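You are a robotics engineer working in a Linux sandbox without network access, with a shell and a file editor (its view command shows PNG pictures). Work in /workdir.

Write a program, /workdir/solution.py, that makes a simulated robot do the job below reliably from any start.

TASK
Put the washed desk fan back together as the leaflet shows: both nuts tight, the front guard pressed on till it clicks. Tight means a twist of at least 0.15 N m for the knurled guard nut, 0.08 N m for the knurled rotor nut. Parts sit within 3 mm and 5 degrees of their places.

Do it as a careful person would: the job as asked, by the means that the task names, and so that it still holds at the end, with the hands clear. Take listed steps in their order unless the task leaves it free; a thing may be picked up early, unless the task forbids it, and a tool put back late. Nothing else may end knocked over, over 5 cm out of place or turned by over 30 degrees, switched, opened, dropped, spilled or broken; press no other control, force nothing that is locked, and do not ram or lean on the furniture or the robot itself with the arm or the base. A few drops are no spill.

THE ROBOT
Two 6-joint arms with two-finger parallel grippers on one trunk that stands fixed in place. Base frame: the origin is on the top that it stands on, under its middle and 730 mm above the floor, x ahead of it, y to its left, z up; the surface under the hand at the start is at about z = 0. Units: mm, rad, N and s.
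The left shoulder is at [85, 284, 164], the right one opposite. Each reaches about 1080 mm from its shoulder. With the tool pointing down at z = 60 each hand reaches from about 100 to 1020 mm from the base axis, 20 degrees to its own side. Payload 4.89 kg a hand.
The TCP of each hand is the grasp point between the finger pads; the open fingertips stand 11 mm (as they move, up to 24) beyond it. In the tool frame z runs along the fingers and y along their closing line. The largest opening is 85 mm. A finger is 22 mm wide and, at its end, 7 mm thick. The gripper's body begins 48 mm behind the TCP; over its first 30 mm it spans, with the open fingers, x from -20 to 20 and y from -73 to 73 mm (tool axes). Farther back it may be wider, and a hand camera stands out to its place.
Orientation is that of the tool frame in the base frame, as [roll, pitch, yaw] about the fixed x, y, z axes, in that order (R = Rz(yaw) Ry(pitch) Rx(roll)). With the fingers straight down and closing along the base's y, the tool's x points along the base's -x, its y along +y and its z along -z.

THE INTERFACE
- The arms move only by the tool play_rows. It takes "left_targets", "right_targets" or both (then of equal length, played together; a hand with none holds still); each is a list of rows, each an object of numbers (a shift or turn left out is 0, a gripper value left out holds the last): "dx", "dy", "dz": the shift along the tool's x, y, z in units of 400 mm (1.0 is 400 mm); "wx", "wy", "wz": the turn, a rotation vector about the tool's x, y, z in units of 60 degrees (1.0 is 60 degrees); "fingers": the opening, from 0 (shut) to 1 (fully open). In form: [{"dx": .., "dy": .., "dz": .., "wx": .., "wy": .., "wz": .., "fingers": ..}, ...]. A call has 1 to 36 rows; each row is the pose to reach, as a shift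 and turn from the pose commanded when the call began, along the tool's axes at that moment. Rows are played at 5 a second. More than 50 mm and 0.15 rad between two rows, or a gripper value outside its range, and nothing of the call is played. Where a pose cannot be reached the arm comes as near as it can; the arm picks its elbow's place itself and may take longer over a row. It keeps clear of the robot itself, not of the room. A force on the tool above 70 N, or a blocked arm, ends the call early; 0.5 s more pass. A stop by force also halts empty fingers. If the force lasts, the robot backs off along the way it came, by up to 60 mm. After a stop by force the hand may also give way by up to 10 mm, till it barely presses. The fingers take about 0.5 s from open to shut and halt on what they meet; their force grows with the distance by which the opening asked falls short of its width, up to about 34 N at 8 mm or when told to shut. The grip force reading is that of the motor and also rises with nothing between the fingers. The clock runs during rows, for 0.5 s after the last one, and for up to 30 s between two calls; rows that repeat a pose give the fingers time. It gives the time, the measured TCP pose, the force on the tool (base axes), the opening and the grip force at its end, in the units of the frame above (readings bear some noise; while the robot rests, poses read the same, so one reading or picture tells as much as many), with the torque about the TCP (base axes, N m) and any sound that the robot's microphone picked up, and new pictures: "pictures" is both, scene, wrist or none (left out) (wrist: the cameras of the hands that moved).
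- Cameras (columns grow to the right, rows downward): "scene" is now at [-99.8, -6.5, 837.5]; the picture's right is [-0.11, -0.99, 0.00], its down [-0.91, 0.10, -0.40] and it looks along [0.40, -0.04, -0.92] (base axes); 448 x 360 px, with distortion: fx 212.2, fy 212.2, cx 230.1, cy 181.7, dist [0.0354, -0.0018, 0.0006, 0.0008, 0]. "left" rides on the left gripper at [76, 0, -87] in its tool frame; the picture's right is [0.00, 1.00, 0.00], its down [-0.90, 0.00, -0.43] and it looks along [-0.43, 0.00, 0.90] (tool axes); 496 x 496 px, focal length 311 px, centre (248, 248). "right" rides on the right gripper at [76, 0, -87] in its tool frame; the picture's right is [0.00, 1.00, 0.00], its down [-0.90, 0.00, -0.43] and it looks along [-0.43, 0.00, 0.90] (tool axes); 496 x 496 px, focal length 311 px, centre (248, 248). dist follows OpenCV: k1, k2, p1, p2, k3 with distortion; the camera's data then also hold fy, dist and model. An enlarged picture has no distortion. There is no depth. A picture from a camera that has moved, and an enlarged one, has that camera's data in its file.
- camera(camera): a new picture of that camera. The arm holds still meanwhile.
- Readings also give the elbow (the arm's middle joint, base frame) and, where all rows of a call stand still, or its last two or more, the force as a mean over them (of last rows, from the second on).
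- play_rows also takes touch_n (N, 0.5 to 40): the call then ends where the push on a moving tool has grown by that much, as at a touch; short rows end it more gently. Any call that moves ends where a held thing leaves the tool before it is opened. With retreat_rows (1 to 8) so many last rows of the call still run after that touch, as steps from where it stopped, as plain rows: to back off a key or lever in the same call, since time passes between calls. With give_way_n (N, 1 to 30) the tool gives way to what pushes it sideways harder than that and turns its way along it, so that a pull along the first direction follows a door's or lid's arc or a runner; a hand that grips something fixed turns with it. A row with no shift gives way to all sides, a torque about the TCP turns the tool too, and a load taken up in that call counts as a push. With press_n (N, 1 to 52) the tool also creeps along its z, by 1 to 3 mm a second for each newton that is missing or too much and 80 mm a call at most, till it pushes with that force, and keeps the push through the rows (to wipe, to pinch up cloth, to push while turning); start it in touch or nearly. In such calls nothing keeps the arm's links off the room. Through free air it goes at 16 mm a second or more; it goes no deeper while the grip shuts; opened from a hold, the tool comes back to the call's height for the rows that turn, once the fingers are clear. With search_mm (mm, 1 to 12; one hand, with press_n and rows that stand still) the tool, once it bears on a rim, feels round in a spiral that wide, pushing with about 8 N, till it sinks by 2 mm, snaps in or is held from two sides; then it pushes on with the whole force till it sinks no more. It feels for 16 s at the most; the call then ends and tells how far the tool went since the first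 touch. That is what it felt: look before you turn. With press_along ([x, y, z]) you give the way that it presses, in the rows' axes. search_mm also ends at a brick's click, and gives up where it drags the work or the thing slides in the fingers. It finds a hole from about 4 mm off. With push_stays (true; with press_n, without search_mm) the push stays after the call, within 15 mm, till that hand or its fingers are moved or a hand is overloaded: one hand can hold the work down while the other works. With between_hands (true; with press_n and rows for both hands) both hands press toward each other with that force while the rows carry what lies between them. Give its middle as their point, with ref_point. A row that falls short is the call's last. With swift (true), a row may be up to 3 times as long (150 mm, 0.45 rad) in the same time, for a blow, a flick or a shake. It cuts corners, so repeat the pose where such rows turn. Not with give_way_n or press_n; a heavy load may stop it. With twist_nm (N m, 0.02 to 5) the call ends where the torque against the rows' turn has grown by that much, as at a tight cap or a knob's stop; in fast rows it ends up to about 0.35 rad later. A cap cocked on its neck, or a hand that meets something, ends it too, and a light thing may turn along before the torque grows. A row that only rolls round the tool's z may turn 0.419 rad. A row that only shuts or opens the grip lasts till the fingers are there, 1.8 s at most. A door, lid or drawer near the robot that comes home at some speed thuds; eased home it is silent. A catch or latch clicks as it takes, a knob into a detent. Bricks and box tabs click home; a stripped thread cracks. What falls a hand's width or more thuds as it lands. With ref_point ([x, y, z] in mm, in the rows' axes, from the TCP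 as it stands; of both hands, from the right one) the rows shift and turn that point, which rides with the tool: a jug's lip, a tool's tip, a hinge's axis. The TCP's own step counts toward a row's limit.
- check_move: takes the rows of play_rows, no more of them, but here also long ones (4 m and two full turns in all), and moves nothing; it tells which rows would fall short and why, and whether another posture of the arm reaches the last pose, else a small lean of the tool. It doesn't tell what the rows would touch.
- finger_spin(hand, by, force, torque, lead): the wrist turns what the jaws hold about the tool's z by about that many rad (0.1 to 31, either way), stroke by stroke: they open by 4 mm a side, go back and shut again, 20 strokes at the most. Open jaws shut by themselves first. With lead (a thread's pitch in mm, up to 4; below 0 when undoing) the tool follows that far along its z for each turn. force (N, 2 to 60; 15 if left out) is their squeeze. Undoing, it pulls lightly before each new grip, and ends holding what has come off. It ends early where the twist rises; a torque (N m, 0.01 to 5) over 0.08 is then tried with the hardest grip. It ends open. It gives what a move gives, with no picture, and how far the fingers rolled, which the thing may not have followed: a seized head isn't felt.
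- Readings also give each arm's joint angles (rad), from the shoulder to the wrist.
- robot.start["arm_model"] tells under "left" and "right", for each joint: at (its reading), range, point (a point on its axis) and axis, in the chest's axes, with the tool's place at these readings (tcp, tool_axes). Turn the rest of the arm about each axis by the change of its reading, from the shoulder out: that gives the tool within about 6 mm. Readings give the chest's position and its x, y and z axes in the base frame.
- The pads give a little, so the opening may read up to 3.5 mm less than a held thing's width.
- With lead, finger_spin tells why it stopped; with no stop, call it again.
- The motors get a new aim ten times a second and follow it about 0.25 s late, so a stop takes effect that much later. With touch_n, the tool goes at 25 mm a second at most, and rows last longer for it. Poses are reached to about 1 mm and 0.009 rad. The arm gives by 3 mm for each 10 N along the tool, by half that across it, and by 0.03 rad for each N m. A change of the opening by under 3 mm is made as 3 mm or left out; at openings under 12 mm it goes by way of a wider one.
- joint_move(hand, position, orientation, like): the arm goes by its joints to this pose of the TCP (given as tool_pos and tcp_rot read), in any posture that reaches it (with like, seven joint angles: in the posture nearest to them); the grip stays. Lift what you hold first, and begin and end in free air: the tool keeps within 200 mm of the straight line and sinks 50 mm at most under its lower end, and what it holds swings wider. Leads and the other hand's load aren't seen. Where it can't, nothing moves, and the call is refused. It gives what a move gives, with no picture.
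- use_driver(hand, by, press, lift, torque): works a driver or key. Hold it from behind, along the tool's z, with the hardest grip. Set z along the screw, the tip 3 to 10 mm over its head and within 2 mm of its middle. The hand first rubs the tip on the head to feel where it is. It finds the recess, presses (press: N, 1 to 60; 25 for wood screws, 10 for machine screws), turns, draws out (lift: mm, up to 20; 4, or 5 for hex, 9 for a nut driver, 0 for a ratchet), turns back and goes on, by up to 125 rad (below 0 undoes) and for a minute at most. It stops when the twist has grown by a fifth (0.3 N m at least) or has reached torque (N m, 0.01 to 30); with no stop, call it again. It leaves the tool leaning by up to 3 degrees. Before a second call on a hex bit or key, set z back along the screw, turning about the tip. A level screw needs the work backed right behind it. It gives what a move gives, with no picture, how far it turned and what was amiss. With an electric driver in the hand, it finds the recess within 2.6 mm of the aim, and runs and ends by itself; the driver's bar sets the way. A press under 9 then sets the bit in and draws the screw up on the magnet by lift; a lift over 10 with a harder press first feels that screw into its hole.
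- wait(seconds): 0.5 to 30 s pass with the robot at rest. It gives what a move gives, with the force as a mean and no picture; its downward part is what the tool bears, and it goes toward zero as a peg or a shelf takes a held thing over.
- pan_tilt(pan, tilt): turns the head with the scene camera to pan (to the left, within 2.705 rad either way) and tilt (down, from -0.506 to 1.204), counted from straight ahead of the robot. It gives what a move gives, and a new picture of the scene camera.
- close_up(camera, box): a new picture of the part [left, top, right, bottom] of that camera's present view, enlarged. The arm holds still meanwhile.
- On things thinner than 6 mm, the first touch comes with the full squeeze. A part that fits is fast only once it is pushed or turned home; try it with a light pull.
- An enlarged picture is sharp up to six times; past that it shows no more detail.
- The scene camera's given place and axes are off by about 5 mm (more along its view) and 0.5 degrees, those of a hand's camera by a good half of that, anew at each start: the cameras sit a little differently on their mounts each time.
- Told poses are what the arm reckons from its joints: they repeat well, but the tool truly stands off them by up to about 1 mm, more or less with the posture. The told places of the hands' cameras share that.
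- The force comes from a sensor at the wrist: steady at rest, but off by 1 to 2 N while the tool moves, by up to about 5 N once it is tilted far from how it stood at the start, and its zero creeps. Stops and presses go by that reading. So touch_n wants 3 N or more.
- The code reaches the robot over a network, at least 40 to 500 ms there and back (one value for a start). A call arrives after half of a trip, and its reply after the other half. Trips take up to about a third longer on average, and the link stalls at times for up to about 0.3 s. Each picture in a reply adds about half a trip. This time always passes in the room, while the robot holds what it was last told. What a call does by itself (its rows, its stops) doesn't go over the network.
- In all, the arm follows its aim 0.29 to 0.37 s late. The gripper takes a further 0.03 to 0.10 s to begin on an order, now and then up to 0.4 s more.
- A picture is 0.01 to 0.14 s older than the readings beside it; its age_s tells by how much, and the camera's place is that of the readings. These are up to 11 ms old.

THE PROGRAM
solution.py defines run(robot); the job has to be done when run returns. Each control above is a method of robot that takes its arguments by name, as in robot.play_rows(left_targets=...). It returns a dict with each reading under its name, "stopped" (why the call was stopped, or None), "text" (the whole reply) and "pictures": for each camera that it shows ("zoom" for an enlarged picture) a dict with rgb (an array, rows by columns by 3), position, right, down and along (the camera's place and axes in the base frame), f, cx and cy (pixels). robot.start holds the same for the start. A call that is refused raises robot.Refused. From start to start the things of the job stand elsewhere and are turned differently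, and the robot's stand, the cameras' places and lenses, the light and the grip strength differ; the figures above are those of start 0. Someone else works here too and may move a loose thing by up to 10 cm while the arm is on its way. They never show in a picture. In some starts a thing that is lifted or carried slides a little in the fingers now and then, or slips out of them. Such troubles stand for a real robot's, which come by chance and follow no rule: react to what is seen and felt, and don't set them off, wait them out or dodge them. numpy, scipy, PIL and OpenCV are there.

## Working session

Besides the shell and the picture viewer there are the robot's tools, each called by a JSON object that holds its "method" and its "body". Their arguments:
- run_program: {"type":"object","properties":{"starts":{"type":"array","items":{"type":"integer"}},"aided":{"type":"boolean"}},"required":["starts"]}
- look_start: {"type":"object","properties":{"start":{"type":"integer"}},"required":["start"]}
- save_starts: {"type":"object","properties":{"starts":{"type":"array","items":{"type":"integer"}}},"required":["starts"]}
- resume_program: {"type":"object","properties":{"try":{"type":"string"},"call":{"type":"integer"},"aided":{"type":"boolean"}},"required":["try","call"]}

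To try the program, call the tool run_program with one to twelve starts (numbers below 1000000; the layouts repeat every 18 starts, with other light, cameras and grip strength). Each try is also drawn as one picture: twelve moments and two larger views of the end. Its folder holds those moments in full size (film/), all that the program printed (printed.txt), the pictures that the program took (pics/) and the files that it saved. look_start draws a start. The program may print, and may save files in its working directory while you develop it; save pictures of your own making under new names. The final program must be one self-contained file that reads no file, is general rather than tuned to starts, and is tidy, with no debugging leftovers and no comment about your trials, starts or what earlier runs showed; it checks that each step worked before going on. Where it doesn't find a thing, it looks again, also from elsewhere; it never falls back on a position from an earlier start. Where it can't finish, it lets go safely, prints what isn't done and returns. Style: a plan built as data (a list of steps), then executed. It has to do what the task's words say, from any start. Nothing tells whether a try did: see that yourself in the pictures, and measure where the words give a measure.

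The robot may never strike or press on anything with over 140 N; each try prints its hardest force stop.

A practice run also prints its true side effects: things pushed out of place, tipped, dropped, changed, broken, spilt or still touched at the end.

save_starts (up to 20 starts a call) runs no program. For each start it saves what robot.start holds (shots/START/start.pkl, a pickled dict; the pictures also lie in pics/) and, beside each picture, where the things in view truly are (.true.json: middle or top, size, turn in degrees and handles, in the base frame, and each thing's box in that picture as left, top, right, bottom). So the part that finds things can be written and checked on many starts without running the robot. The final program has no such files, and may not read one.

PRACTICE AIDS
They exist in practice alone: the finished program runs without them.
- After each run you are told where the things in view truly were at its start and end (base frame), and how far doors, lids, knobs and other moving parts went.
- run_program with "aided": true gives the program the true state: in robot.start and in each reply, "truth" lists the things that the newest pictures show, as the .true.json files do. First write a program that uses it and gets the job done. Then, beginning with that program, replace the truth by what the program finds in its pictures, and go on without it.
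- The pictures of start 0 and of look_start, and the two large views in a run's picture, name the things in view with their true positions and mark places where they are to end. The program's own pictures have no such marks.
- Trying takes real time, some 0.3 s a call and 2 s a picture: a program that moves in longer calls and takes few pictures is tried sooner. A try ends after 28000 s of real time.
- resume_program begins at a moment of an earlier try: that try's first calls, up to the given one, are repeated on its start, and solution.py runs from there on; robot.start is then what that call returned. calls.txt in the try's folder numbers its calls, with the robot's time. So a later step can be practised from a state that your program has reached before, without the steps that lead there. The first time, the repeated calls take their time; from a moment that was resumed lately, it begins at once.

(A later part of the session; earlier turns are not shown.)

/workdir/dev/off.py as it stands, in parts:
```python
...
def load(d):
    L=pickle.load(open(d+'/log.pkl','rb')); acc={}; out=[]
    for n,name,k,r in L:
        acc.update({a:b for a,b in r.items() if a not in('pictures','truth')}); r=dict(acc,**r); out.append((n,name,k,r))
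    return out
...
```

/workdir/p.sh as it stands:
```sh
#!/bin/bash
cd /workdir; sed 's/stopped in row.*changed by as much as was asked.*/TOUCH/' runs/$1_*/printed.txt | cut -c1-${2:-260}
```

```bash
cd /workdir && for r in 009 010 011 012 013 019 020 021; do echo "## $r"; ./p.sh $r 330 | head -40; done
```

```text
## 009
left_mean force: [0.51, 0.68, -0.14] | right_mean force: [0.56, -0.35, -0.47] | fingers rolled: 7.697 | strokes: 5 | stopped: the twist at the wrist rose to the torque asked for
[1] t=306.8 left spin at [467.3 -80.7 133.6] err None rot [-3.12  0.01  2.39] F [0.5, 0.8, -0.1] T [-0.14, 0.07, 0.0] open 68.4 0.1 stopped the twist at the wrist rose to the torque asked for
   T desk fan stand [467.0, -81.0, 83.0] 177.0 0 [0.0, 165.0] {}
   T white back guard [466.0, -81.0, 125.0] -86.0 0 [105.0, 145.0] {}
   T knurled guard nut [467.0, -81.0, 114.0] -89.0 0 [108.0, 121.0] {}
left_mean force: [-0.04, 0.56, -0.41] | right_mean force: [0.58, -0.36, -0.48] | fingers rolled: 0.0 | strokes: 2 | stopped: the twist at the wrist rose to the torque asked for
[3] t=319.9 left spin at [466.7 -80.1 134.3] err None rot [-3.12  0.01  2.36] F [0.0, 0.4, -0.4] T [-0.07, 0.01, -0.02] open 69.5 0.1 stopped the twist at the wrist rose to the torque asked for
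   T desk fan stand [466.0, -80.0, 83.0] 174.0 0 [0.0, 165.0] {}
   T white back guard [466.0, -81.0, 125.0] -89.0 0 [105.0, 145.0] {}
   T knurled guard nut [466.0, -80.0, 114.0] -92.0 0 [108.0, 121.0] {}
left_mean force: [0.48, 0.59, 0.36] | right_mean force: [0.59, -0.38, -0.5] | fingers rolled: 0.0 | strokes: 2 | stopped: the twist at the wrist rose to the torque asked for
[5] t=332.9 left spin at [466.1 -80.4 134.9] err None rot [-3.12  0.01  2.33] F [0.4, 0.6, 0.3] T [-0.09, 0.07, -0.03] open 69.5 0.1 stopped the twist at the wrist rose to the torque asked for
   T desk fan stand [466.0, -80.0, 83.0] 172.0 0 [0.0, 165.0] {}
   T white back guard [465.0, -81.0, 125.0] -91.0 0 [105.0, 145.0] {}
   T knurled guard nut [466.0, -80.0, 114.0] -93.0 0 [108.0, 121.0] {}
## 010
[1] t=334.5 left move at [466.  -80.6 131.7] err [ 0.  -0.3 -0.3] rot [3.14 0.   2.44] F [0.0, 0.6, 0.0] T [-0.1, -0.02, -0.03] open 69.5 0.0 stopped None
clock: 336.2
left_tool_pos: [465.9, -80.6, 131.8]
left_tcp_rot: [3.14, 0.0, 2.44]
left_force: [0.3, 0.5, 0.1]
left_mean force: [0.22, 0.5, -0.03]
left_torque: [-0.08, 0.02, -0.03]
left_opening: 69.5
left_finger_force: 0.1
left_joint angles: [0.681, 0.438, 0.0, 1.597, 2.033, 1.573, -0.021]
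left_elbow: [195.9, 301.0, 548.8]
right_tool_pos: [400.0, -349.4, 349.9]
right_tcp_rot: [3.14, 0.0, 3.142]
right_force: [0.4, -0.3, -0.6]
right_mean force: [0.58, -0.37, -0.53]
right_torque: [0.07, 0.07, 0.0]
right_opening: 85.2
right_finger_force: 0.0
right_joint angles: [-0.194, -0.412, 0.0, 1.885, 1.473, 1.571, -0.192]
right_elbow: [-105.0, -381.1, 554.1]
chest position: [0.2, 0.1, 164.1]
chest axes: [[1.0, 0.0, 0.0], [0.0, 1.0, 0.0], [0.0, 0.0, 1.0]]
head pan, tilt: [0.075, 1.073]
[3] t=338.0 left move at [465.5 -80.7 132.2] err [-0.5 -0.4  0.2] rot [-3.14  0.    2.44] F [0.2, 1.1, 0.9] T [-0.15, 0.15, -0.01] open 47.6 36.0 stopped None
left_mean force: [0.2, -0.07, 0.44] | right_mean force: [0.58, -0.39, -0.53]
[5] t=341.5 left move at [465.5 -80.7 132.1] err [-0.5 -0.4  0.1] rot [-3.14  0.    2.44] F [-2.7, 1.6, 10.7] T [0.02, 0.02, -0.07] open 47.6 35.1 stopped None
left_mean force: [-2.39, 2.53, 11.05] | left_still pressing with: 12 | right_mean force: [0.58, -0.37, -0.53]
[6] t=343.2 left pressed at [465.5 -80.8 132.1] err None rot [-3.14  0.    2.44] F [-2.4, 2.6, 11.1] T [-0.01, 0.04, -0.05] open 47.6 35.6 stopped None
[7] t=345.1 left turned at [465.9 -81.  131.7] err None rot [-3.14  0.01  2.4 ] F [-1.2, -0.3, 10.8] T [-0.07, 0.04, 0.11] open 47.2 34.6 stopped None
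left_mean force: [-1.56, -0.37, 12.04] | left_still pressing with: 12 | right_mean force: [0.58, -0.37, -0.59]
[8] t=346.2 left rest at [465.9 -81.  131.7] err None rot [-3.14  0.01  2.4 ] F [-1.8, 0.0, 12.8] T [-0.09, 0.07, 0.08] open 47.2 34.3 stopped None
   T desk fan stand [466.0, -80.0, 83.0] 172.0 0 [0.0, 165.0] {}
   T knurled guard nut [466.0, -80.0, 114.0] -93.0 0 [108.0, 121.0] {}
[10] t=348.4 left turned at [466.  -81.1 131.2] err None rot [3.14 0.01 2.34] F [-1.0, -0.5, 10.1] T [-0.27, 0.16, 0.1] open 46.8 33.2 stopped None
left_mean force: [-1.71, -0.18, 12.6] | left_still pressing with: 12 | right_mean force: [0.55, -0.39, -0.52]
[11] t=349.6 left rest at [466.  -81.1 131.2] err None rot [3.14 0.01 2.34] F [-1.6, -0.7, 12.0] T [-0.03, 0.02, 0.01] open 46.8 32.9 stopped None
   T desk fan stand [466.0, -80.0, 83.0] 172.0 0 [0.0, 165.0] {}
   T knurled guard nut [466.0, -80.0, 114.0] -93.0 0 [108.0, 121.0] {}
[13] t=351.7 left turned at [466.1 -81.2 131.1] err None rot [-3.14  0.01  2.29] F [-1.3, -1.1, 10.6] T [-0.06, 0.1, 0.3] open 46.4 32.8 stopped None
left_mean force: [-1.85, -0.67, 11.91] | left_still pressing with: 12 | right_mean force: [0.57, -0.44, -0.54]
## 011
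[1] t=335.1 left move at [466.  -80.4 299.6] err [ 0.  -0.1 -0.4] rot [-3.12  0.01  2.33] F [0.1, 0.5, -0.4] T [-0.07, 0.01, -0.02] open 69.5 0.1 stopped None
   T desk fan stand [466.0, -80.0, 83.0] 172.0 0 [0.0, 165.0] {}
   T knurled guard nut [466.0, -80.0, 114.0] -93.0 0 [108.0, 121.0] {}
[2] t=338.4 left move at [329.5 299.3 329.3] err [-0.5 -0.7 -0.7] rot [-3.14  0.    3.14] F [0.3, 0.1, 0.1] T [-0.03, 0.02, 0.0] open 69.5 0.0 stopped None
[ 424.96 -298.    142.34] every row is in reach
[4] t=340.2 right move at [ 424.4 -297.8  249.3] err [-0.56  0.2  -0.7 ] rot [-3.14 -0.43 -3.14] F [0.2, -0.8, -0.7] T [0.13, 0.03, -0.04] open 85.2 0.0 stopped None
[5] t=341.6 right move at [ 424.9 -298.   142.4] err [-0.06  0.    0.06] rot [ 3.14 -0.43 -3.14] F [0.1, -1.6, -1.1] T [0.24, 0.04, -0.09] open 85.2 0.1 stopped None
[8] t=343.6 right move at [ 425.  -298.1  250.2] err [ 0.04 -0.1   0.2 ] rot [ 3.14 -0.42  3.14] F [0.4, -0.4, -0.8] T [0.08, 0.09, -0.04] open 85.2 0.1 stopped None
[ 305.84 -330.82  104.44] right hand would fall short: row 1 (row 1: the arm would meet the robot's body; short by 33.0 mm and 0.192 rad; no clear posture reaches the last pose from here; it does with the tool turned by [-0.209, 0.122, -0.105] rad about the base axes)
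[ 334.33 -224.5   104.44] every row is in reach
[11] t=347.0 right move at [ 334.3 -224.2  250.3] err [-0.03  0.3   0.3 ] rot [3.14 0.6  2.26] F [-0.8, -0.8, 0.4] T [0.1, -0.05, 0.15] open 85.2 0.1 stopped None
[12] t=348.7 right move at [ 333.8 -224.7  104.7] err [-0.53 -0.2   0.26] rot [3.14 0.6  2.27] F [-0.7, -0.9, 0.8] T [0.14, -0.01, 0.14] open 85.2 0.1 stopped None
[15] t=350.9 right move at [ 333.8 -224.6  250. ] err [-0.53 -0.1   0.  ] rot [3.14 0.6  2.27] F [-0.5, -1.6, -0.3] T [0.15, -0.04, 0.15] open 85.2 0.1 stopped None
[ 412.66 -203.51  104.44] every row is in reach
[17] t=353.3 right move at [ 412.4 -203.8  250.3] err [-0.26 -0.29  0.3 ] rot [3.14 0.6  1.39] F [-0.7, -1.3, -0.6] T [0.1, -0.07, 0.09] open 85.2 0.0 stopped None
[18] t=355.0 right move at [ 412.7 -204.1  107.2] err [ 0.04 -0.59  2.76] rot [3.13 0.59 1.39] F [-1.1, -6.0, 10.1] T [0.78, -0.42, -0.02] open 85.2 0.3 stopped None
[21] t=357.2 right move at [ 412.7 -203.5  249.6] err [ 0.04  0.01 -0.4 ] rot [3.14 0.6  1.39] F [-0.2, -1.9, -0.4] T [0.2, -0.02, 0.02] open 85.2 0.0 stopped None
[ 234.   -211.88  133.86] right hand would fall short: row 1 (row 1: joint 6 at its end (1 is at the shoulder); short by 135.0 mm and 1.885 rad; no clear posture reaches the last pose from here; it does with the tool turned by [-0.262, 0.0, 0.0] rad about the base axes)
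## 012
[1] t=335.1 left move at [466.  -80.4 299.6] err [ 0.  -0.1 -0.4] rot [-3.12  0.01  2.33] F [0.1, 0.5, -0.4] T [-0.07, 0.01, -0.02] open 69.5 0.1 stopped None
[2] t=338.3 left move at [329.1 299.3 329.6] err [-0.9 -0.7 -0.4] rot [-3.14  0.   -3.14] F [0.2, 0.2, -0.2] T [-0.04, 0.02, 0.01] open 69.5 0.0 stopped None
[3] t=340.5 right move at [ 395.2 -298.7  100. ] err [-0.8 -0.7  0. ] rot [ 3.14 -0.    3.14] F [0.2, -0.5, 0.4] T [0.09, 0.01, 0.02] open 46.0 0.1 stopped None
[4] t=341.8 right move at [ 395.6 -298.6   51.7] err [-0.4 -0.6 -0.3] rot [ 3.14 -0.    3.14] F [0.4, -1.0, -0.7] T [0.15, 0.05, 0.03] open 46.0 0.1 stopped None
[5] t=345.4 right move at [ 396.  -298.5   25. ] err [ 0.  -0.5  0. ] rot [3.14 0.   3.14] F [0.2, -0.9, -0.3] T [0.14, 0.03, 0.01] open 46.0 0.0 stopped None
yaw 0 tipz 3.5
[6] t=346.5 right move at [ 395.4 -298.6   51.7] err [-0.6 -0.6 -0.3] rot [3.14 0.   3.14] F [0.7, -1.2, -0.9] T [0.17, 0.09, -0.01] open 46.0 0.1 stopped None
[7] t=347.8 right move at [ 395.6 -298.6   52.1] err [-0.4 -0.6  0.1] rot [ 3.14  0.   -2.97] F [0.2, -0.6, -0.5] T [0.1, 0.02, 0.0] open 46.0 0.0 stopped None
[8] t=351.4 right move at [ 395.9 -298.4   25. ] err [-0.1 -0.4  0. ] rot [ 3.14  0.   -2.97] F [0.3, -0.2, -0.2] T [0.06, 0.04, 0.02] open 46.0 0.0 stopped None
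yaw 10 tipz 3.5
[9] t=352.5 right move at [ 395.8 -298.6   51.6] err [-0.2 -0.6 -0.4] rot [ 3.14  0.   -2.97] F [0.2, -0.6, -0.2] T [0.08, 0.03, -0.02] open 46.0 0.0 stopped None
[10] t=353.7 right move at [ 395.8 -298.6   51.7] err [-0.2 -0.6 -0.3] rot [ 3.14  0.   -2.8 ] F [-0.1, -0.8, -0.2] T [0.12, -0.02, 0.0] open 46.0 0.1 stopped None
[11] t=357.5 right move at [ 395.9 -298.4   25. ] err [-0.1 -0.4  0. ] rot [ 3.14  0.   -2.79] F [0.3, -1.0, -0.7] T [0.14, 0.05, 0.03] open 46.0 0.0 stopped None
yaw 20 tipz 3.5
[12] t=358.5 right move at [ 395.6 -298.5   51.4] err [-0.4 -0.5 -0.6] rot [ 3.14  0.   -2.79] F [-0.2, -0.9, -0.5] T [0.14, -0.02, -0.01] open 46.0 0.0 stopped None
[13] t=359.8 right move at [ 395.7 -298.5   51.4] err [-0.3 -0.5 -0.6] rot [ 3.14  0.   -2.62] F [0.7, -0.5, -0.9] T [0.09, 0.09, 0.0] open 46.0 0.0 stopped None
[14] t=363.4 right move at [ 396.2 -298.6   25.8] err [ 0.2 -0.6  0.8] rot [ 3.14  0.   -2.62] F [1.1, -1.1, 0.7] T [0.14, 0.12, 0.01] open 46.0 0.1 stopped None
yaw 30 tipz 4.300000000000001
[15] t=364.5 right move at [ 395.5 -298.6   51.5] err [-0.5 -0.6 -0.5] rot [ 3.14  0.   -2.62] F [-0.4, -0.8, -0.3] T [0.12, -0.06, 0.0] open 46.0 0.0 stopped None
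[16] t=365.8 right move at [ 395.6 -298.6   51.9] err [-0.4 -0.6 -0.1] rot [ 3.14  0.   -2.45] F [0.5, -0.5, -0.5] T [0.08, 0.06, 0.0] open 46.0 0.0 stopped None
[17] t=369.5 right move at [ 396.1 -298.9   25.1] err [ 0.1 -0.9  0.1] rot [ 3.14  0.   -2.45] F [0.5, -0.7, 0.5] T [0.09, 0.05, 0.0] open 46.0 0.0 stopped None
yaw 40 tipz 3.6000000000000014
[18] t=370.5 right move at [ 395.6 -298.7   51.8] err [-0.4 -0.7 -0.2] rot [ 3.14  0.   -2.45] F [-0.1, -0.4, -0.6] T [0.07, 0.0, 0.0] open 46.0 0.1 stopped None
[19] t=371.8 right move at [ 395.7 -298.7   51.8] err [-0.3 -0.7 -0.2] rot [ 3.14  0.   -2.27] F [0.4, -0.8, -1.3] T [0.12, 0.06, -0.01] open 46.0 0.0 stopped None
[20] t=375.4 right move at [ 396.2 -298.7   25.2] err [ 0.2 -0.7  0.2] rot [ 3.14  0.   -2.27] F [0.6, -0.9, 0.8] T [0.14, 0.07, 0.01] open 46.0 0.0 stopped None
yaw 50 tipz 3.6999999999999993
[21] t=376.5 right move at [ 395.8 -298.7   51.9] err [-0.2 -0.7 -0.1] rot [ 3.14  0.   -2.27] F [-0.1, -1.3, -1.1] T [0.19, -0.02, 0.0] open 46.0 0.0 stopped None
[22] t=377.7 right move at [ 395.9 -298.7   52. ] err [-0.1 -0.7  0. ] rot [ 3.14  0.   -2.09] F [-0.6, -0.7, -0.7] T [0.11, -0.08, -0.01] open 46.0 0.1 stopped None
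[23] t=381.5 right move at [ 396.2 -298.6   25.2] err [ 0.2 -0.6  0.2] rot [ 3.14  0.   -2.09] F [0.3, -1.2, 0.5] T [0.19, 0.02, 0.01] open 46.0 0.1 stopped None
yaw 60 tipz 3.6999999999999993
[24] t=382.6 right move at [ 395.4 -298.5   51.7] err [-0.6 -0.5 -0.3] rot [ 3.14  0.   -2.09] F [0.0, -0.8, -1.0] T [0.13, 0.01, -0.01] open 46.0 0.0 stopped None
   T fan rotor [319.0, -245.0, 13.0] -68.0 0 [0.0, 26.0] {}
[26] t=385.5 right move at [ 319.1 -245.    54.8] err [ 0.1  0.  -0.2] rot [-3.14  0.    3.14] F [0.3, -0.7, -0.6] T [0.11, 0.03, -0.01] open 46.0 0.0 stopped None
[27] t=387.0 right move at [ 318.6 -244.7   47.4] err [-0.4  0.3  6.4] rot [3.14 0.   3.14] F [0.2, -1.3, 1.5] T [0.19, 0.03, 0.01] open 46.0 0.2 stopped TOUCH
[28] t=389.2 right move at [ 319.2 -245.3   49.7] err [ 0.6 -0.6  2.3] rot [3.14 0.   3.14] F [-2.0, -0.1, 8.7] T [0.09, 0.14, 0.03] open 0.0 25.7 stopped None
   T fan rotor [320.0, -259.0, 13.0] -68.0 0 [0.0, 26.0] {}
[29] t=390.6 right move at [ 319.1 -245.3  134.9] err [   0.1   -0.3 -105.1] rot [3.14 0.01 3.14] F [0.4, -0.3, -0.8] T [0.06, 0.07, -0.01] open 0.0 29.1 stopped stopped in row 3 (right hand): the held thing left the tool; the commanded pose is now the measured one
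   T fan rotor [320.0, -259.0, 13.0] -68.0 0 [0.0, 26.0] {}
[30] t=392.9 right move at [466.4 -80.3 240.2] err [0.4 0.  0.2] rot [-3.14  0.    3.14] F [0.1, -0.9, -0.5] T [0.13, -0.01, 0.0] open 0.0 29.3 stopped None
[31] t=394.0 right move at [466.4 -80.4 212. ] err [ 0.4 -0.1  0. ] rot [-3.14  0.    3.14] F [0.6, -0.5, -0.7] T [0.06, 0.08, 0.02] open 0.0 28.7 stopped None
## 013
[1] t=335.1 left move at [466.  -80.4 299.6] err [ 0.  -0.1 -0.4] rot [-3.12  0.01  2.33] F [0.1, 0.5, -0.4] T [-0.07, 0.01, -0.02] open 69.5 0.1 stopped None
[2] t=338.3 left move at [329.1 299.3 329.6] err [-0.9 -0.7 -0.4] rot [-3.14  0.   -3.14] F [0.2, 0.2, -0.2] T [-0.04, 0.02, 0.01] open 69.5 0.0 stopped None
  hover fan rotor [ 396. -298.    0.]
[4] t=341.0 right move at [ 396.  -298.   110.1] err [0.  0.  0.1] rot [3.14 0.   3.14] F [0.0, -1.0, -0.1] T [0.14, -0.01, 0.03] open 46.0 0.1 stopped None
  hover fan rotor [ 396. -298.    0.]
[7] t=343.0 right move at [ 395.6 -298.    55.4] err [-0.4  0.   0.4] rot [3.14 0.   3.14] F [-0.5, -1.3, -0.4] T [0.19, -0.08, 0.02] open 46.0 0.1 stopped None
  hover fan rotor [ 323. -248.    0.]
[9] t=344.9 right move at [ 322.6 -248.6   55.1] err [-0.4 -0.6  0.1] rot [3.14 0.   3.14] F [-0.3, -0.8, -1.1] T [0.13, -0.05, 0.03] open 46.0 0.2 stopped None
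[11] t=346.3 right move at [ 322.7 -248.8   52.2] err [-0.3 -0.8  0.2] rot [ 3.14 -0.    3.14] F [-0.3, -0.2, -0.3] T [0.03, -0.05, 0.02] open 46.0 0.0 stopped None
[12] t=347.9 right move at [ 322.7 -248.5   47.3] err [-0.3 -0.5 22.3] rot [3.14 0.   3.14] F [0.2, -0.9, 0.5] T [0.13, 0.02, 0.01] open 46.0 0.0 stopped TOUCH
yaw 0 tipz 25.799999999999997
   T fan rotor [323.0, -247.0, 13.0] -67.0 0 [0.0, 26.0] {}
[14] t=349.2 right move at [ 322.7 -247.9   52.3] err [-0.3  0.1  0.3] rot [3.14 0.   3.14] F [0.5, -1.5, -0.2] T [0.22, 0.05, 0.0] open 46.0 0.1 stopped None
  hover fan rotor [ 323. -247.    0.]
[16] t=350.8 right move at [ 322.7 -246.9   55.1] err [-0.3  0.1  0.1] rot [3.14 0.   3.14] F [-0.6, -1.1, -0.9] T [0.16, -0.09, 0.0] open 46.0 0.0 stopped None
[18] t=352.5 right move at [ 322.6 -246.8   52.2] err [-0.4  0.2  0.2] rot [ 3.14 -0.   -2.88] F [-0.2, -0.6, -0.3] T [0.08, -0.04, 0.01] open 46.0 0.1 stopped None
[19] t=354.2 right move at [ 322.6 -246.8   46.9] err [-0.4  0.2 21.9] rot [ 3.14 -0.   -2.88] F [-0.2, -0.7, 0.6] T [0.13, -0.05, 0.01] open 46.0 0.2 stopped TOUCH
yaw 15 tipz 25.4
   T fan rotor [323.0, -247.0, 13.0] -67.0 0 [0.0, 26.0] {}
[21] t=355.5 right move at [ 323.7 -246.7   52. ] err [0.7 0.3 0. ] rot [ 3.14 -0.   -2.88] F [-0.1, -1.0, -0.7] T [0.14, -0.01, -0.01] open 46.0 0.1 stopped None
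  hover fan rotor [ 323. -247.    0.]
[23] t=357.0 right move at [ 323.7 -246.7   55.1] err [0.7 0.3 0.1] rot [ 3.14  0.   -2.88] F [0.0, -1.0, -1.6] T [0.15, -0.01, -0.01] open 46.0 0.0 stopped None
[25] t=358.9 right move at [ 323.6 -246.6   51.8] err [ 0.6  0.4 -0.2] rot [ 3.14 -0.   -2.62] F [0.5, -0.4, 0.4] T [0.07, 0.06, 0.0] open 46.0 0.0 stopped None
[26] t=360.5 right move at [ 323.7 -246.8   47.1] err [ 0.7  0.2 22.1] rot [ 3.14 -0.   -2.62] F [1.0, -0.5, 0.5] T [0.06, 0.1, 0.01] open 46.0 0.0 stopped TOUCH
yaw 30 tipz 25.6
   T fan rotor [323.0, -247.0, 13.0] -67.0 0 [0.0, 26.0] {}
[28] t=361.9 right move at [ 322.5 -246.6   52.3] err [-0.5  0.4  0.3] rot [ 3.14 -0.   -2.62] F [-0.4, -1.1, -0.7] T [0.15, -0.07, 0.0] open 46.0 0.0 stopped None
  hover fan rotor [ 323. -247.    0.]
[30] t=363.4 right move at [ 322.5 -246.6   55. ] err [-0.5  0.4  0. ] rot [ 3.14 -0.   -2.62] F [0.2, -0.9, -0.3] T [0.12, 0.03, 0.0] open 46.0 0.0 stopped None
[32] t=365.1 right move at [ 322.4 -246.8   51.7] err [-0.6  0.2 -0.3] rot [-3.14 -0.   -2.35] F [0.0, -0.6, -0.6] T [0.1, 0.0, 0.02] open 46.0 0.0 stopped None
[33] t=368.0 right move at [ 323.2 -246.8   36.3] err [ 0.2  0.2 11.3] rot [-3.14 -0.   -2.35] F [-0.1, -0.5, 0.0] T [0.02, -0.06, 0.03] open 46.4 0.6 stopped TOUCH
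yaw 45 tipz 14.799999999999997
   T fan rotor [324.0, -248.0, 14.0] -68.0 6 [-8.0, 37.0] {}
[35] t=369.3 right move at [ 322.3 -247.    52.5] err [-0.7  0.   0.5] rot [-3.14  0.   -2.35] F [0.1, -0.8, -1.4] T [0.12, 0.01, 0.01] open 46.0 0.0 stopped None
  hover fan rotor [ 324. -248.    0.]
[37] t=370.9 right move at [ 323.7 -248.2   55.4] err [-0.3 -0.2  0.4] rot [-3.14  0.   -2.35] F [-0.1, -0.3, -0.7] T [0.04, 0.0, -0.01] open 46.0 0.2 stopped None
  hover fan rotor [ 324. -248.    0.]
[40] t=373.8 right move at [ 323.7 -248.2   55.2] err [-0.3 -0.2  0.2] rot [-3.14  0.   -3.14] F [0.0, -0.7, -0.4] T [0.1, 0.01, -0.01] open 46.0 0.1 stopped None
[42] t=375.6 right move at [ 323.8 -247.8   47.1] err [-0.2  0.2  6.1] rot [-3.14  0.   -3.14] F [-0.5, -1.0, 0.8] T [0.14, -0.05, 0.0] open 46.0 0.1 stopped TOUCH
[43] t=377.8 right move at [ 323.3 -248.6   49.8] err [-0.5 -0.8  2.7] rot [ 3.14  0.   -3.14] F [-1.5, -1.1, 8.4] T [0.1, 0.12, 0.02] open 0.0 25.8 stopped None
## 019
[1] t=363.6 right move at [465.6 -80.  279.6] err [-0.4  0.  -0.4] rot [ 3.14  0.   -3.14] F [0.4, -0.7, -1.0] T [0.11, 0.06, 0.01] open 85.2 0.1 stopped None
[2] t=366.0 right move at [ 359.1 -310.   299.5] err [-0.9  0.  -0.5] rot [ 3.14  0.   -3.14] F [-0.2, -0.6, -0.1] T [0.08, -0.03, 0.01] open 85.2 0.0 stopped None
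[3] t=367.3 left move at [330.2 330.1 300. ] err [0.2 0.1 0. ] rot [-3.14 -0.    3.14] F [0.4, 0.4, -0.4] T [-0.05, 0.04, -0.01] open 85.2 0.1 stopped None
[4] t=369.1 left move at [329.5 429.5 150.3] err [-0.5 -0.5  0.3] rot [-3.14 -0.    3.14] F [0.1, 0.2, 0.0] T [-0.03, 0.02, 0.03] open 50.4 0.0 stopped None
  hover knurled rotor nut [390. 430.   0.]
[6] t=371.1 left move at [389.9 429.1  59.6] err [-0.1 -0.9 -0.4] rot [-3.14 -0.    3.14] F [-0.2, 0.7, -0.3] T [-0.13, -0.03, 0.0] open 50.4 0.2 stopped None
(array([391.8, 429.1,   0. ]), np.float32(0.8010854))
[9] t=372.9 left move at [389.6 430.   27.5] err [-0.4  0.  -0.5] rot [-3.14 -0.   -3.14] F [0.2, 0.4, -0.3] T [-0.04, 0.03, 0.02] open 50.4 0.0 stopped None
[10] t=374.5 left move at [389.6 430.   27.5] err [-0.4  0.  -0.5] rot [-3.14 -0.   -3.14] F [0.1, 0.4, 0.0] T [-0.04, 0.03, 0.02] open 31.6 35.6 stopped None
[12] t=376.1 left move at [330.2 399.3  59.5] err [ 0.2 -0.7 -0.5] rot [-3.14  0.   -3.14] F [0.4, 0.8, -0.6] T [-0.11, 0.05, -0.05] open 31.6 36.3 stopped None
[13] t=377.9 left move at [329.8 300.1 229.7] err [-0.2  0.1 -0.3] rot [-3.14 -0.   -3.14] F [0.0, 0.6, -0.8] T [-0.12, 0.01, -0.01] open 31.6 35.9 stopped None
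[14] t=380.4 left move at [380.   -0.4 229.7] err [ 0.  -0.4 -0.3] rot [-3.14 -0.   -3.14] F [0.1, 0.8, -0.5] T [-0.13, 0.04, -0.01] open 31.6 35.8 stopped None
[15] t=382.4 left move at [466.2 -79.9 205.1] err [0.2 0.1 0.1] rot [-3.14 -0.   -3.14] F [-0.1, 0.8, -0.8] T [-0.14, 0.01, -0.01] open 31.6 36.0 stopped None
   T desk fan stand [466.0, -80.0, 83.0] 172.0 0 [0.0, 165.0] {}
   T fan rotor [469.0, -86.0, 140.0] -68.0 0 [127.0, 153.0] {}
   T knurled rotor nut [467.0, -80.0, 188.0] 21.0 0 [178.0, 198.0] {}
[17] t=384.5 left move at [466.1 -80.2 190.8] err [ 0.1 -0.2 10.8] rot [-3.14 -0.    3.14] F [-0.2, 0.0, 0.0] T [-0.09, 0.01, 0.02] open 31.6 35.9 stopped TOUCH
   T desk fan stand [466.0, -80.0, 83.0] 172.0 0 [0.0, 165.0] {}
   T fan rotor [469.0, -86.0, 140.0] -68.0 0 [127.0, 153.0] {}
   T knurled rotor nut [467.0, -80.0, 174.0] 20.0 2 [163.0, 185.0] {}
left_mean force: [0.31, 0.25, -0.32] | right_mean force: [-0.12, -0.46, -0.39] | fingers rolled: 6.301 | strokes: 3
[19] t=404.8 left spin at [466.  -80.8 190. ] err None rot [-3.14  0.01 -0.02] F [0.2, 0.3, -0.3] T [-0.04, 0.06, 0.0] open 47.2 0.0 stopped None
   T desk fan stand [466.0, -80.0, 83.0] 172.0 0 [0.0, 165.0] {}
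   T fan rotor [469.0, -86.0, 140.0] -68.0 0 [127.0, 153.0] {}
   T knurled rotor nut [466.0, -80.0, 170.0] 15.0 0 [160.0, 180.0] {}
left_mean force: [0.15, 0.44, -0.87] | right_mean force: [-0.17, -0.51, -0.43] | fingers rolled: 6.301 | strokes: 3
[21] t=434.5 left spin at [465.3 -80.5 188.9] err None rot [-3.13 -0.   -0.03] F [0.1, 0.5, -0.9] T [-0.06, 0.01, -0.02] open 47.2 0.0 stopped None
   T desk fan stand [466.0, -80.0, 83.0] 172.0 0 [0.0, 165.0] {}
   T fan rotor [469.0, -86.0, 140.0] -68.0 0 [127.0, 153.0] {}
   T knurled rotor nut [466.0, -80.0, 169.0] 14.0 0 [159.0, 179.0] {}
## 020
left_mean force: [0.39, 0.44, -0.34] | right_mean force: [-0.05, -0.51, -0.48] | fingers rolled: 9.006 | strokes: 4
[1] t=475.3 left spin at [465.6 -80.4 188.1] err None rot [-3.14  0.01  0.4 ] F [0.5, 0.7, -0.4] T [-0.11, 0.05, -0.02] open 47.6 0.1 stopped None
   T desk fan stand [466.0, -80.0, 83.0] 172.0 0 [0.0, 165.0] {}
   T fan rotor [468.0, -86.0, 140.0] -68.0 0 [127.0, 153.0] {}
   T knurled rotor nut [466.0, -80.0, 167.0] -152.0 0 [157.0, 177.0] {}
left_mean force: [0.09, 0.81, -0.47] | right_mean force: [-0.16, -0.5, -0.49] | fingers rolled: 9.006 | strokes: 4
[3] t=515.5 left spin at [465.8 -80.1 186.9] err None rot [-3.12  0.01  0.81] F [-0.2, 0.9, -0.6] T [-0.14, -0.03, 0.01] open 47.6 0.1 stopped None
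   T desk fan stand [465.0, -80.0, 83.0] 172.0 0 [0.0, 165.0] {}
   T fan rotor [468.0, -86.0, 140.0] -68.0 0 [127.0, 153.0] {}
   T knurled rotor nut [465.0, -80.0, 165.0] 53.0 0 [155.0, 176.0] {}
left_mean force: [-0.03, 0.29, -0.33] | right_mean force: [-0.11, -0.5, -0.4] | fingers rolled: 9.006 | strokes: 4
[5] t=557.3 left spin at [465.6 -80.1 184.7] err None rot [-3.1   0.01  1.24] F [0.1, 0.1, -0.2] T [-0.01, 0.01, -0.04] open 47.6 0.1 stopped None
   T desk fan stand [465.0, -80.0, 83.0] 172.0 0 [0.0, 165.0] {}
   T fan rotor [468.0, -86.0, 140.0] -68.0 0 [127.0, 153.0] {}
   T knurled rotor nut [465.0, -80.0, 164.0] -99.0 0 [154.0, 174.0] {}
left_mean force: [-0.24, 0.36, -0.76] | right_mean force: [-0.1, -0.51, -0.46] | fingers rolled: 1.396 | strokes: 3 | stopped: the twist at the wrist rose to the torque asked for
[7] t=582.1 left spin at [465.4 -79.5 184.3] err None rot [-3.14 -0.03  2.83] F [-0.4, 0.4, -0.9] T [-0.05, -0.06, -0.01] open 47.2 0.0 stopped the twist at the wrist rose to the torque asked for
   T desk fan stand [465.0, -79.0, 83.0] 164.0 0 [0.0, 165.0] {}
   T fan rotor [467.0, -86.0, 140.0] -75.0 0 [127.0, 153.0] {}
   T knurled rotor nut [465.0, -79.0, 163.0] 177.0 0 [153.0, 174.0] {}
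## 021
[1] t=583.9 left move at [465.  -79.3 260.3] err [ 0.  -0.3  0.3] rot [-3.14 -0.03  2.83] F [-0.3, 0.4, -0.7] T [-0.06, -0.05, -0.04] open 50.1 0.1 stopped None
[2] t=585.4 left move at [464.7 -79.1 259.8] err [-0.3 -0.1 -0.2] rot [-3.14  0.    3.14] F [-0.1, 0.4, -0.4] T [-0.05, -0.02, -0.02] open 50.1 0.0 stopped None
[3] t=588.2 left move at [329.7 279.7 299.5] err [-0.3 -0.3 -0.5] rot [-3.13  0.01  3.14] F [-0.2, 0.6, -0.5] T [-0.06, -0.06, -0.02] open 50.1 0.1 stopped None
  hover blue front guard [234. -63.   0.]
[5] t=591.4 right move at [233.7 -63.3 100.2] err [-0.3 -0.3  0.2] rot [-3.14  0.   -2.64] F [0.3, -1.1, -0.5] T [0.17, 0.03, 0.0] open 56.4 0.1 stopped None
(array([233.4, -64.5,   0. ]), np.float32(0.8739203))
[8] t=594.6 right move at [233.9 -63.1  64.4] err [-0.1 -0.1  9.4] rot [-3.14  0.   -2.64] F [0.1, -1.1, 1.5] T [0.13, 0.04, 0.02] open 56.4 0.1 stopped TOUCH
[10] t=596.1 right move at [234.1 -63.2  66.3] err [ 0.1 -0.2 -0.1] rot [-3.14  0.   -2.64] F [0.1, -1.2, -0.8] T [0.18, 0.03, 0.0] open 56.4 0.0 stopped None
[11] t=597.8 right move at [234.4 -63.1  67.1] err [ 0.4 -0.1  0.7] rot [-3.14  0.   -2.64] F [-0.5, -0.9, 2.2] T [-0.02, -0.07, -0.08] open 42.8 35.3 stopped None
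   T blue front guard [234.0, -63.0, 29.0] -72.0 0 [0.0, 59.0] {}
[13] t=600.1 right move at [234.3 -63.4 239. ] err [ 0.3 -0.4 -0.4] rot [-3.14  0.   -2.64] F [-0.3, -0.7, -1.6] T [0.11, -0.05, -0.01] open 42.8 35.5 stopped None
   T blue front guard [234.0, -64.0, 201.0] -72.0 0 [172.0, 231.0] {}
[14] t=602.8 right move at [465.3 -78.9 239.2] err [ 0.3  0.1 -0.2] rot [-3.14  0.   -2.64] F [-0.2, -0.7, -1.8] T [0.1, -0.03, -0.01] open 42.4 35.0 stopped None
   T desk fan stand [466.0, -80.0, 83.0] 165.0 0 [0.0, 165.0] {}
   T white back guard [466.0, -80.0, 125.0] -98.0 0 [105.0, 145.0] {}
   T blue front guard [467.0, -78.0, 200.0] -72.0 8 [157.0, 243.0] {}
[15] t=604.4 right move at [464.9 -78.9 216. ] err [-0.1  0.1 -0.4] rot [-3.14 -0.   -2.64] F [-0.4, -1.4, -0.8] T [0.12, 0.09, 0.01] open 42.4 34.9 stopped None
   T desk fan stand [466.0, -80.0, 83.0] 165.0 0 [0.0, 165.0] {}
   T white back guard [466.0, -80.0, 125.0] -98.0 0 [105.0, 145.0] {}
   T blue front guard [465.0, -79.0, 177.0] -72.0 3 [143.0, 211.0] {}
[16] t=606.0 right move at [465.4 -79.  209.1] err [ 0.4  0.  24.7] rot [ 3.14  0.   -2.64] F [1.2, -1.5, 0.2] T [0.22, 0.05, -0.03] open 42.4 34.9 stopped TOUCH
   T desk fan stand [466.0, -80.0, 83.0] 165.0 0 [0.0, 165.0] {}
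   T white back guard [466.0, -80.0, 125.0] -98.0 0 [105.0, 145.0] {}
   T blue front guard [465.0, -80.0, 170.0] -72.0 1 [139.0, 201.0] {}
[17] t=608.3 right move at [465.7 -79.4 208.1] err [ 0.3 -0.4 -1. ] rot [ 3.13  0.   -2.64] F [1.7, -2.6, 8.9] T [0.24, 0.25, 0.0] open 42.4 35.0 stopped None
left_mean force: [-0.1, 0.52, -0.61] | right_mean force: [1.21, -3.05, 7.2] | right joints allow a turn about the tool's z of: [2.967, -2.967]
   T desk fan stand [466.0, -80.0, 83.0] 165.0 0 [0.0, 165.0] {}
   T white back guard [466.0, -80.0, 125.0] -98.0 0 [105.0, 145.0] {}
   T blue front guard [465.0, -80.0, 169.0] -72.0 0 [138.0, 199.0] {}
[18] t=610.5 right move at [465.9 -79.9 206.7] err [ 0.2 -0.5 -1.4] rot [ 3.13  0.01 -2.64] F [-0.7, -6.8, 20.9] T [0.26, 0.22, 0.0] open 42.4 35.6 stopped None
left_mean force: [-0.07, 0.53, -0.62] | right_mean force: [-0.39, -6.17, 17.47] | right joints allow a turn about the tool's z of: [2.967, -2.967] | heard: snap
   T desk fan stand [466.0, -80.0, 83.0] 165.0 0 [0.0, 165.0] {}
   T white back guard [466.0, -80.0, 125.0] -98.0 0 [105.0, 145.0] {}
   T blue front guard [466.0, -80.0, 168.0] -72.0 0 [138.0, 197.0] {}
[19] t=612.8 right move at [465.9 -79.8 206.4] err [ 0.   0.1 -0.3] rot [-3.14  0.01 -2.64] F [-0.9, -6.6, 27.4] T [0.03, 0.08, -0.06] open 42.4 35.3 stopped None
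left_mean force: [-0.08, 0.51, -0.63] | right_mean force: [-2.28, -6.95, 27.92] | right joints allow a turn about the tool's z of: [2.967, -2.967]
   T desk fan stand [466.0, -80.0, 83.0] 165.0 0 [0.0, 165.0] {}
   T white back guard [466.0, -80.0, 125.0] -98.0 0 [105.0, 145.0] {}
   T blue front guard [466.0, -80.0, 167.0] -72.0 0 [138.0, 197.0] {}
```

```bash
cd /workdir && ./p.sh 010 200 | sed -n '28,80p' | grep -v '   T desk' | grep -v mean; python3 - <<'E'
import pickle,numpy as np,glob
for r in ('022_start23','022_start30'):
    L=pickle.load(open(f'runs/{r}/log.pkl','rb'))
    T=np.array([x[3]['left_torque'] for x in L if 'left_torque' in x[3]]); F=np.array([x[3]['left_force'] for x in L if 'left_force' in x[3]])
    print(T.std(0),T.mean(0),F.std(0),F.mean(0))
    print(set(k for x in L for k in x[3]))
E
```

```text
[6] t=343.2 left pressed at [465.5 -80.8 132.1] err None rot [-3.14  0.    2.44] F [-2.4, 2.6, 11.1] T [-0.01, 0.04, -0.05] open 47.6 35.6 stopped None
[7] t=345.1 left turned at [465.9 -81.  131.7] err None rot [-3.14  0.01  2.4 ] F [-1.2, -0.3, 10.8] T [-0.07, 0.04, 0.11] open 47.2 34.6 stopped None
[8] t=346.2 left rest at [465.9 -81.  131.7] err None rot [-3.14  0.01  2.4 ] F [-1.8, 0.0, 12.8] T [-0.09, 0.07, 0.08] open 47.2 34.3 stopped None
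   T knurled guard nut [466.0, -80.0, 114.0] -93.0 0 [108.0, 121.0] {}
[10] t=348.4 left turned at [466.  -81.1 131.2] err None rot [3.14 0.01 2.34] F [-1.0, -0.5, 10.1] T [-0.27, 0.16, 0.1] open 46.8 33.2 stopped None
[11] t=349.6 left rest at [466.  -81.1 131.2] err None rot [3.14 0.01 2.34] F [-1.6, -0.7, 12.0] T [-0.03, 0.02, 0.01] open 46.8 32.9 stopped None
   T knurled guard nut [466.0, -80.0, 114.0] -93.0 0 [108.0, 121.0] {}
[13] t=351.7 left turned at [466.1 -81.2 131.1] err None rot [-3.14  0.01  2.29] F [-1.3, -1.1, 10.6] T [-0.06, 0.1, 0.3] open 46.4 32.8 stopped None
[14] t=352.9 left rest at [466.1 -81.2 131.1] err None rot [-3.14  0.01  2.29] F [-1.9, -1.4, 11.7] T [-0.06, 0.08, 0.2] open 46.4 33.1 stopped None
   T knurled guard nut [466.0, -80.0, 114.0] -95.0 0 [108.0, 121.0] {}
[16] t=355.1 left turned at [466.2 -81.3 131. ] err None rot [-3.14  0.    2.24] F [-1.5, -0.5, 13.2] T [0.08, 0.05, 0.24] open 46.4 32.7 stopped None
[17] t=356.3 left rest at [466.1 -81.3 130.9] err None rot [-3.14  0.    2.24] F [-1.1, -0.3, 11.6] T [0.04, 0.1, 0.24] open 46.4 32.7 stopped None
   T knurled guard nut [466.0, -80.0, 114.0] -98.0 0 [108.0, 121.0] {}
[19] t=358.4 left turned at [466.1 -81.3 130.9] err None rot [3.14 0.   2.2 ] F [-1.9, -0.3, 12.7] T [-0.24, 0.16, 0.4] open 46.4 32.9 stopped None
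[20] t=359.6 left rest at [466.1 -81.3 130.8] err None rot [-3.14  0.    2.19] F [-2.0, -0.5, 12.6] T [-0.18, 0.19, 0.23] open 46.4 31.9 stopped None
   T knurled guard nut [466.0, -80.0, 114.0] -100.0 0 [108.0, 121.0] {}
[22] t=361.9 left turned at [466.1 -81.3 130.7] err None rot [-3.14  0.01  2.15] F [-1.3, -1.3, 10.9] T [-0.15, 0.24, 0.52] open 46.4 33.3 stopped None
[23] t=363.1 left rest at [466.2 -81.3 130.6] err None rot [-3.14  0.01  2.14] F [-1.9, -1.9, 10.4] T [-0.21, 0.08, 0.36] open 46.4 32.6 stopped None
   T knurled guard nut [466.0, -80.0, 114.0] -103.0 0 [108.0, 121.0] {}
Traceback (most recent call last):
  File "solution.py", line 84, in run
    g.move(h,fingers=66,hold=3); g.move(h,[*c[:2],300],pictures='wrist'); tt(g,'guard nut','stand')
    ~~~~~~^^^^^^^^^^^^^^^^^^^^^
  File "solution.py", line 42, in move
    s.cmd[h]=m; raise RuntimeError('SHORT'+r['text'])
                ^^^^^^^^^^^^^^^^^^^^^^^^^^^^^^^^^^^^^
RuntimeError: SHORTclock: 365.3
left_tool_pos: [466.0, -80.4, 124.9]
left_tcp_rot: [3.138, 0.0, 2.131]
left_force: [0.5, 0.4, 0.3]
left_torque: [-0.12, 0.07, 0.01]
left_opening: 66.8
left_finger_force: 0.2
left_joint angles: [0.681, 0.443, 0.0, 1.606, 2.051, 1.574, -0.33]
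left_elbow: [197.2, 300.0, 548.1]
right_tool_pos: [400.0, -349.5, 349.9]
[0.05809114 0.06263115 0.03008371] [ 0.04302326 -0.07488372 -0.02139535] [0.42330692 0.42718594 0.46462765] [-0.28139535 -0.25348837  0.13953488]
{'4.07 times; it has an f, cx and cy of its own', 'right_elbow', 'left_finger_force', 'left_torque', '4.43 times; it has an f, cx and cy of its own', 'right_force', 'right_tool_pos', 'left_elbow', 'pictures', 'left_force', 'head pan, tilt', '1.62 times; it has an f, cx and cy of its own', '4.51 times; it has an f, cx and cy of its own', "left joints allow a turn about the tool's z of", '1.49 times; it has an f, cx and cy of its own', '3.49 times; it has an f, cx and cy of its own', "right joints allow a turn about the tool's z of", '1.78 times; it has an f, cx and cy of its own', 'chest position', 'taken', 'left hand would fall short', 'right_finger_force', 'clock', 'left_tcp_rot', 'right_opening', '1.33 times; it has an f, cx and cy of its own', '3.54 times; it has an f, cx and cy of its own', 'chest axes', '4.59 times; it has an f, cx and cy of its own', 'truth', 'left_tool_pos', 'left_joint angles', 'right_tcp_rot', '3.82 times; it has an f, cx and cy of its own', 'every row is in reach', 'stopped', '4.13 times; it has an f, cx and cy of its own', '1.63 times; it has an f, cx and cy of its own', '1.77 times; it has an f, cx and cy of its own', 'right_torque', 'text', 'right_joint angles', '1.31 times; it has an f, cx and cy of its own', 'left_opening'}
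[0.0450413  0.09204742 0.03376511] [ 0.02409091 -0.01        0.00090909] [0.42218318 0.36944229 0.45577107] [-0.075      -0.18181818  0.2       ]
{'4.07 times; it has an f, cx and cy of its own', 'right_elbow', 'left_finger_force', 'left_torque', '4.43 times; it has an f, cx and cy of its own', 'right hand would fall short', 'right_force', 'right_tool_pos', 'left_elbow', 'pictures', 'left_force', 'head pan, tilt', '4.51 times; it has an f, cx and cy of its own', "left joints allow a turn about the tool's z of", '1.49 times; it has an f, cx and cy of its own', '3.49 times; it has an f, cx and cy of its own', "right joints allow a turn about the tool's z of", '1.78 times; it has an f, cx and cy of its own', 'chest position', 'taken', 'left hand would fall short', 'right_finger_force', 'clock', 'left_tcp_rot', 'right_opening', '1.33 times; it has an f, cx and cy of its own', '3.54 times; it has an f, cx and cy of its own', 'chest axes', '4.59 times; it has an f, cx and cy of its own', 'truth', 'left_tool_pos', 'left_joint angles', 'right_tcp_rot', '3.82 times; it has an f, cx and cy of its own', 'every row is in reach', 'stopped', '4.13 times; it has an f, cx and cy of its own', '1.63 times; it has an f, cx and cy of its own', '1.77 times; it has an f, cx and cy of its own', 'right_torque', 'text', 'right_joint angles', '1.31 times; it has an f, cx and cy of its own', 'left_opening'}
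```

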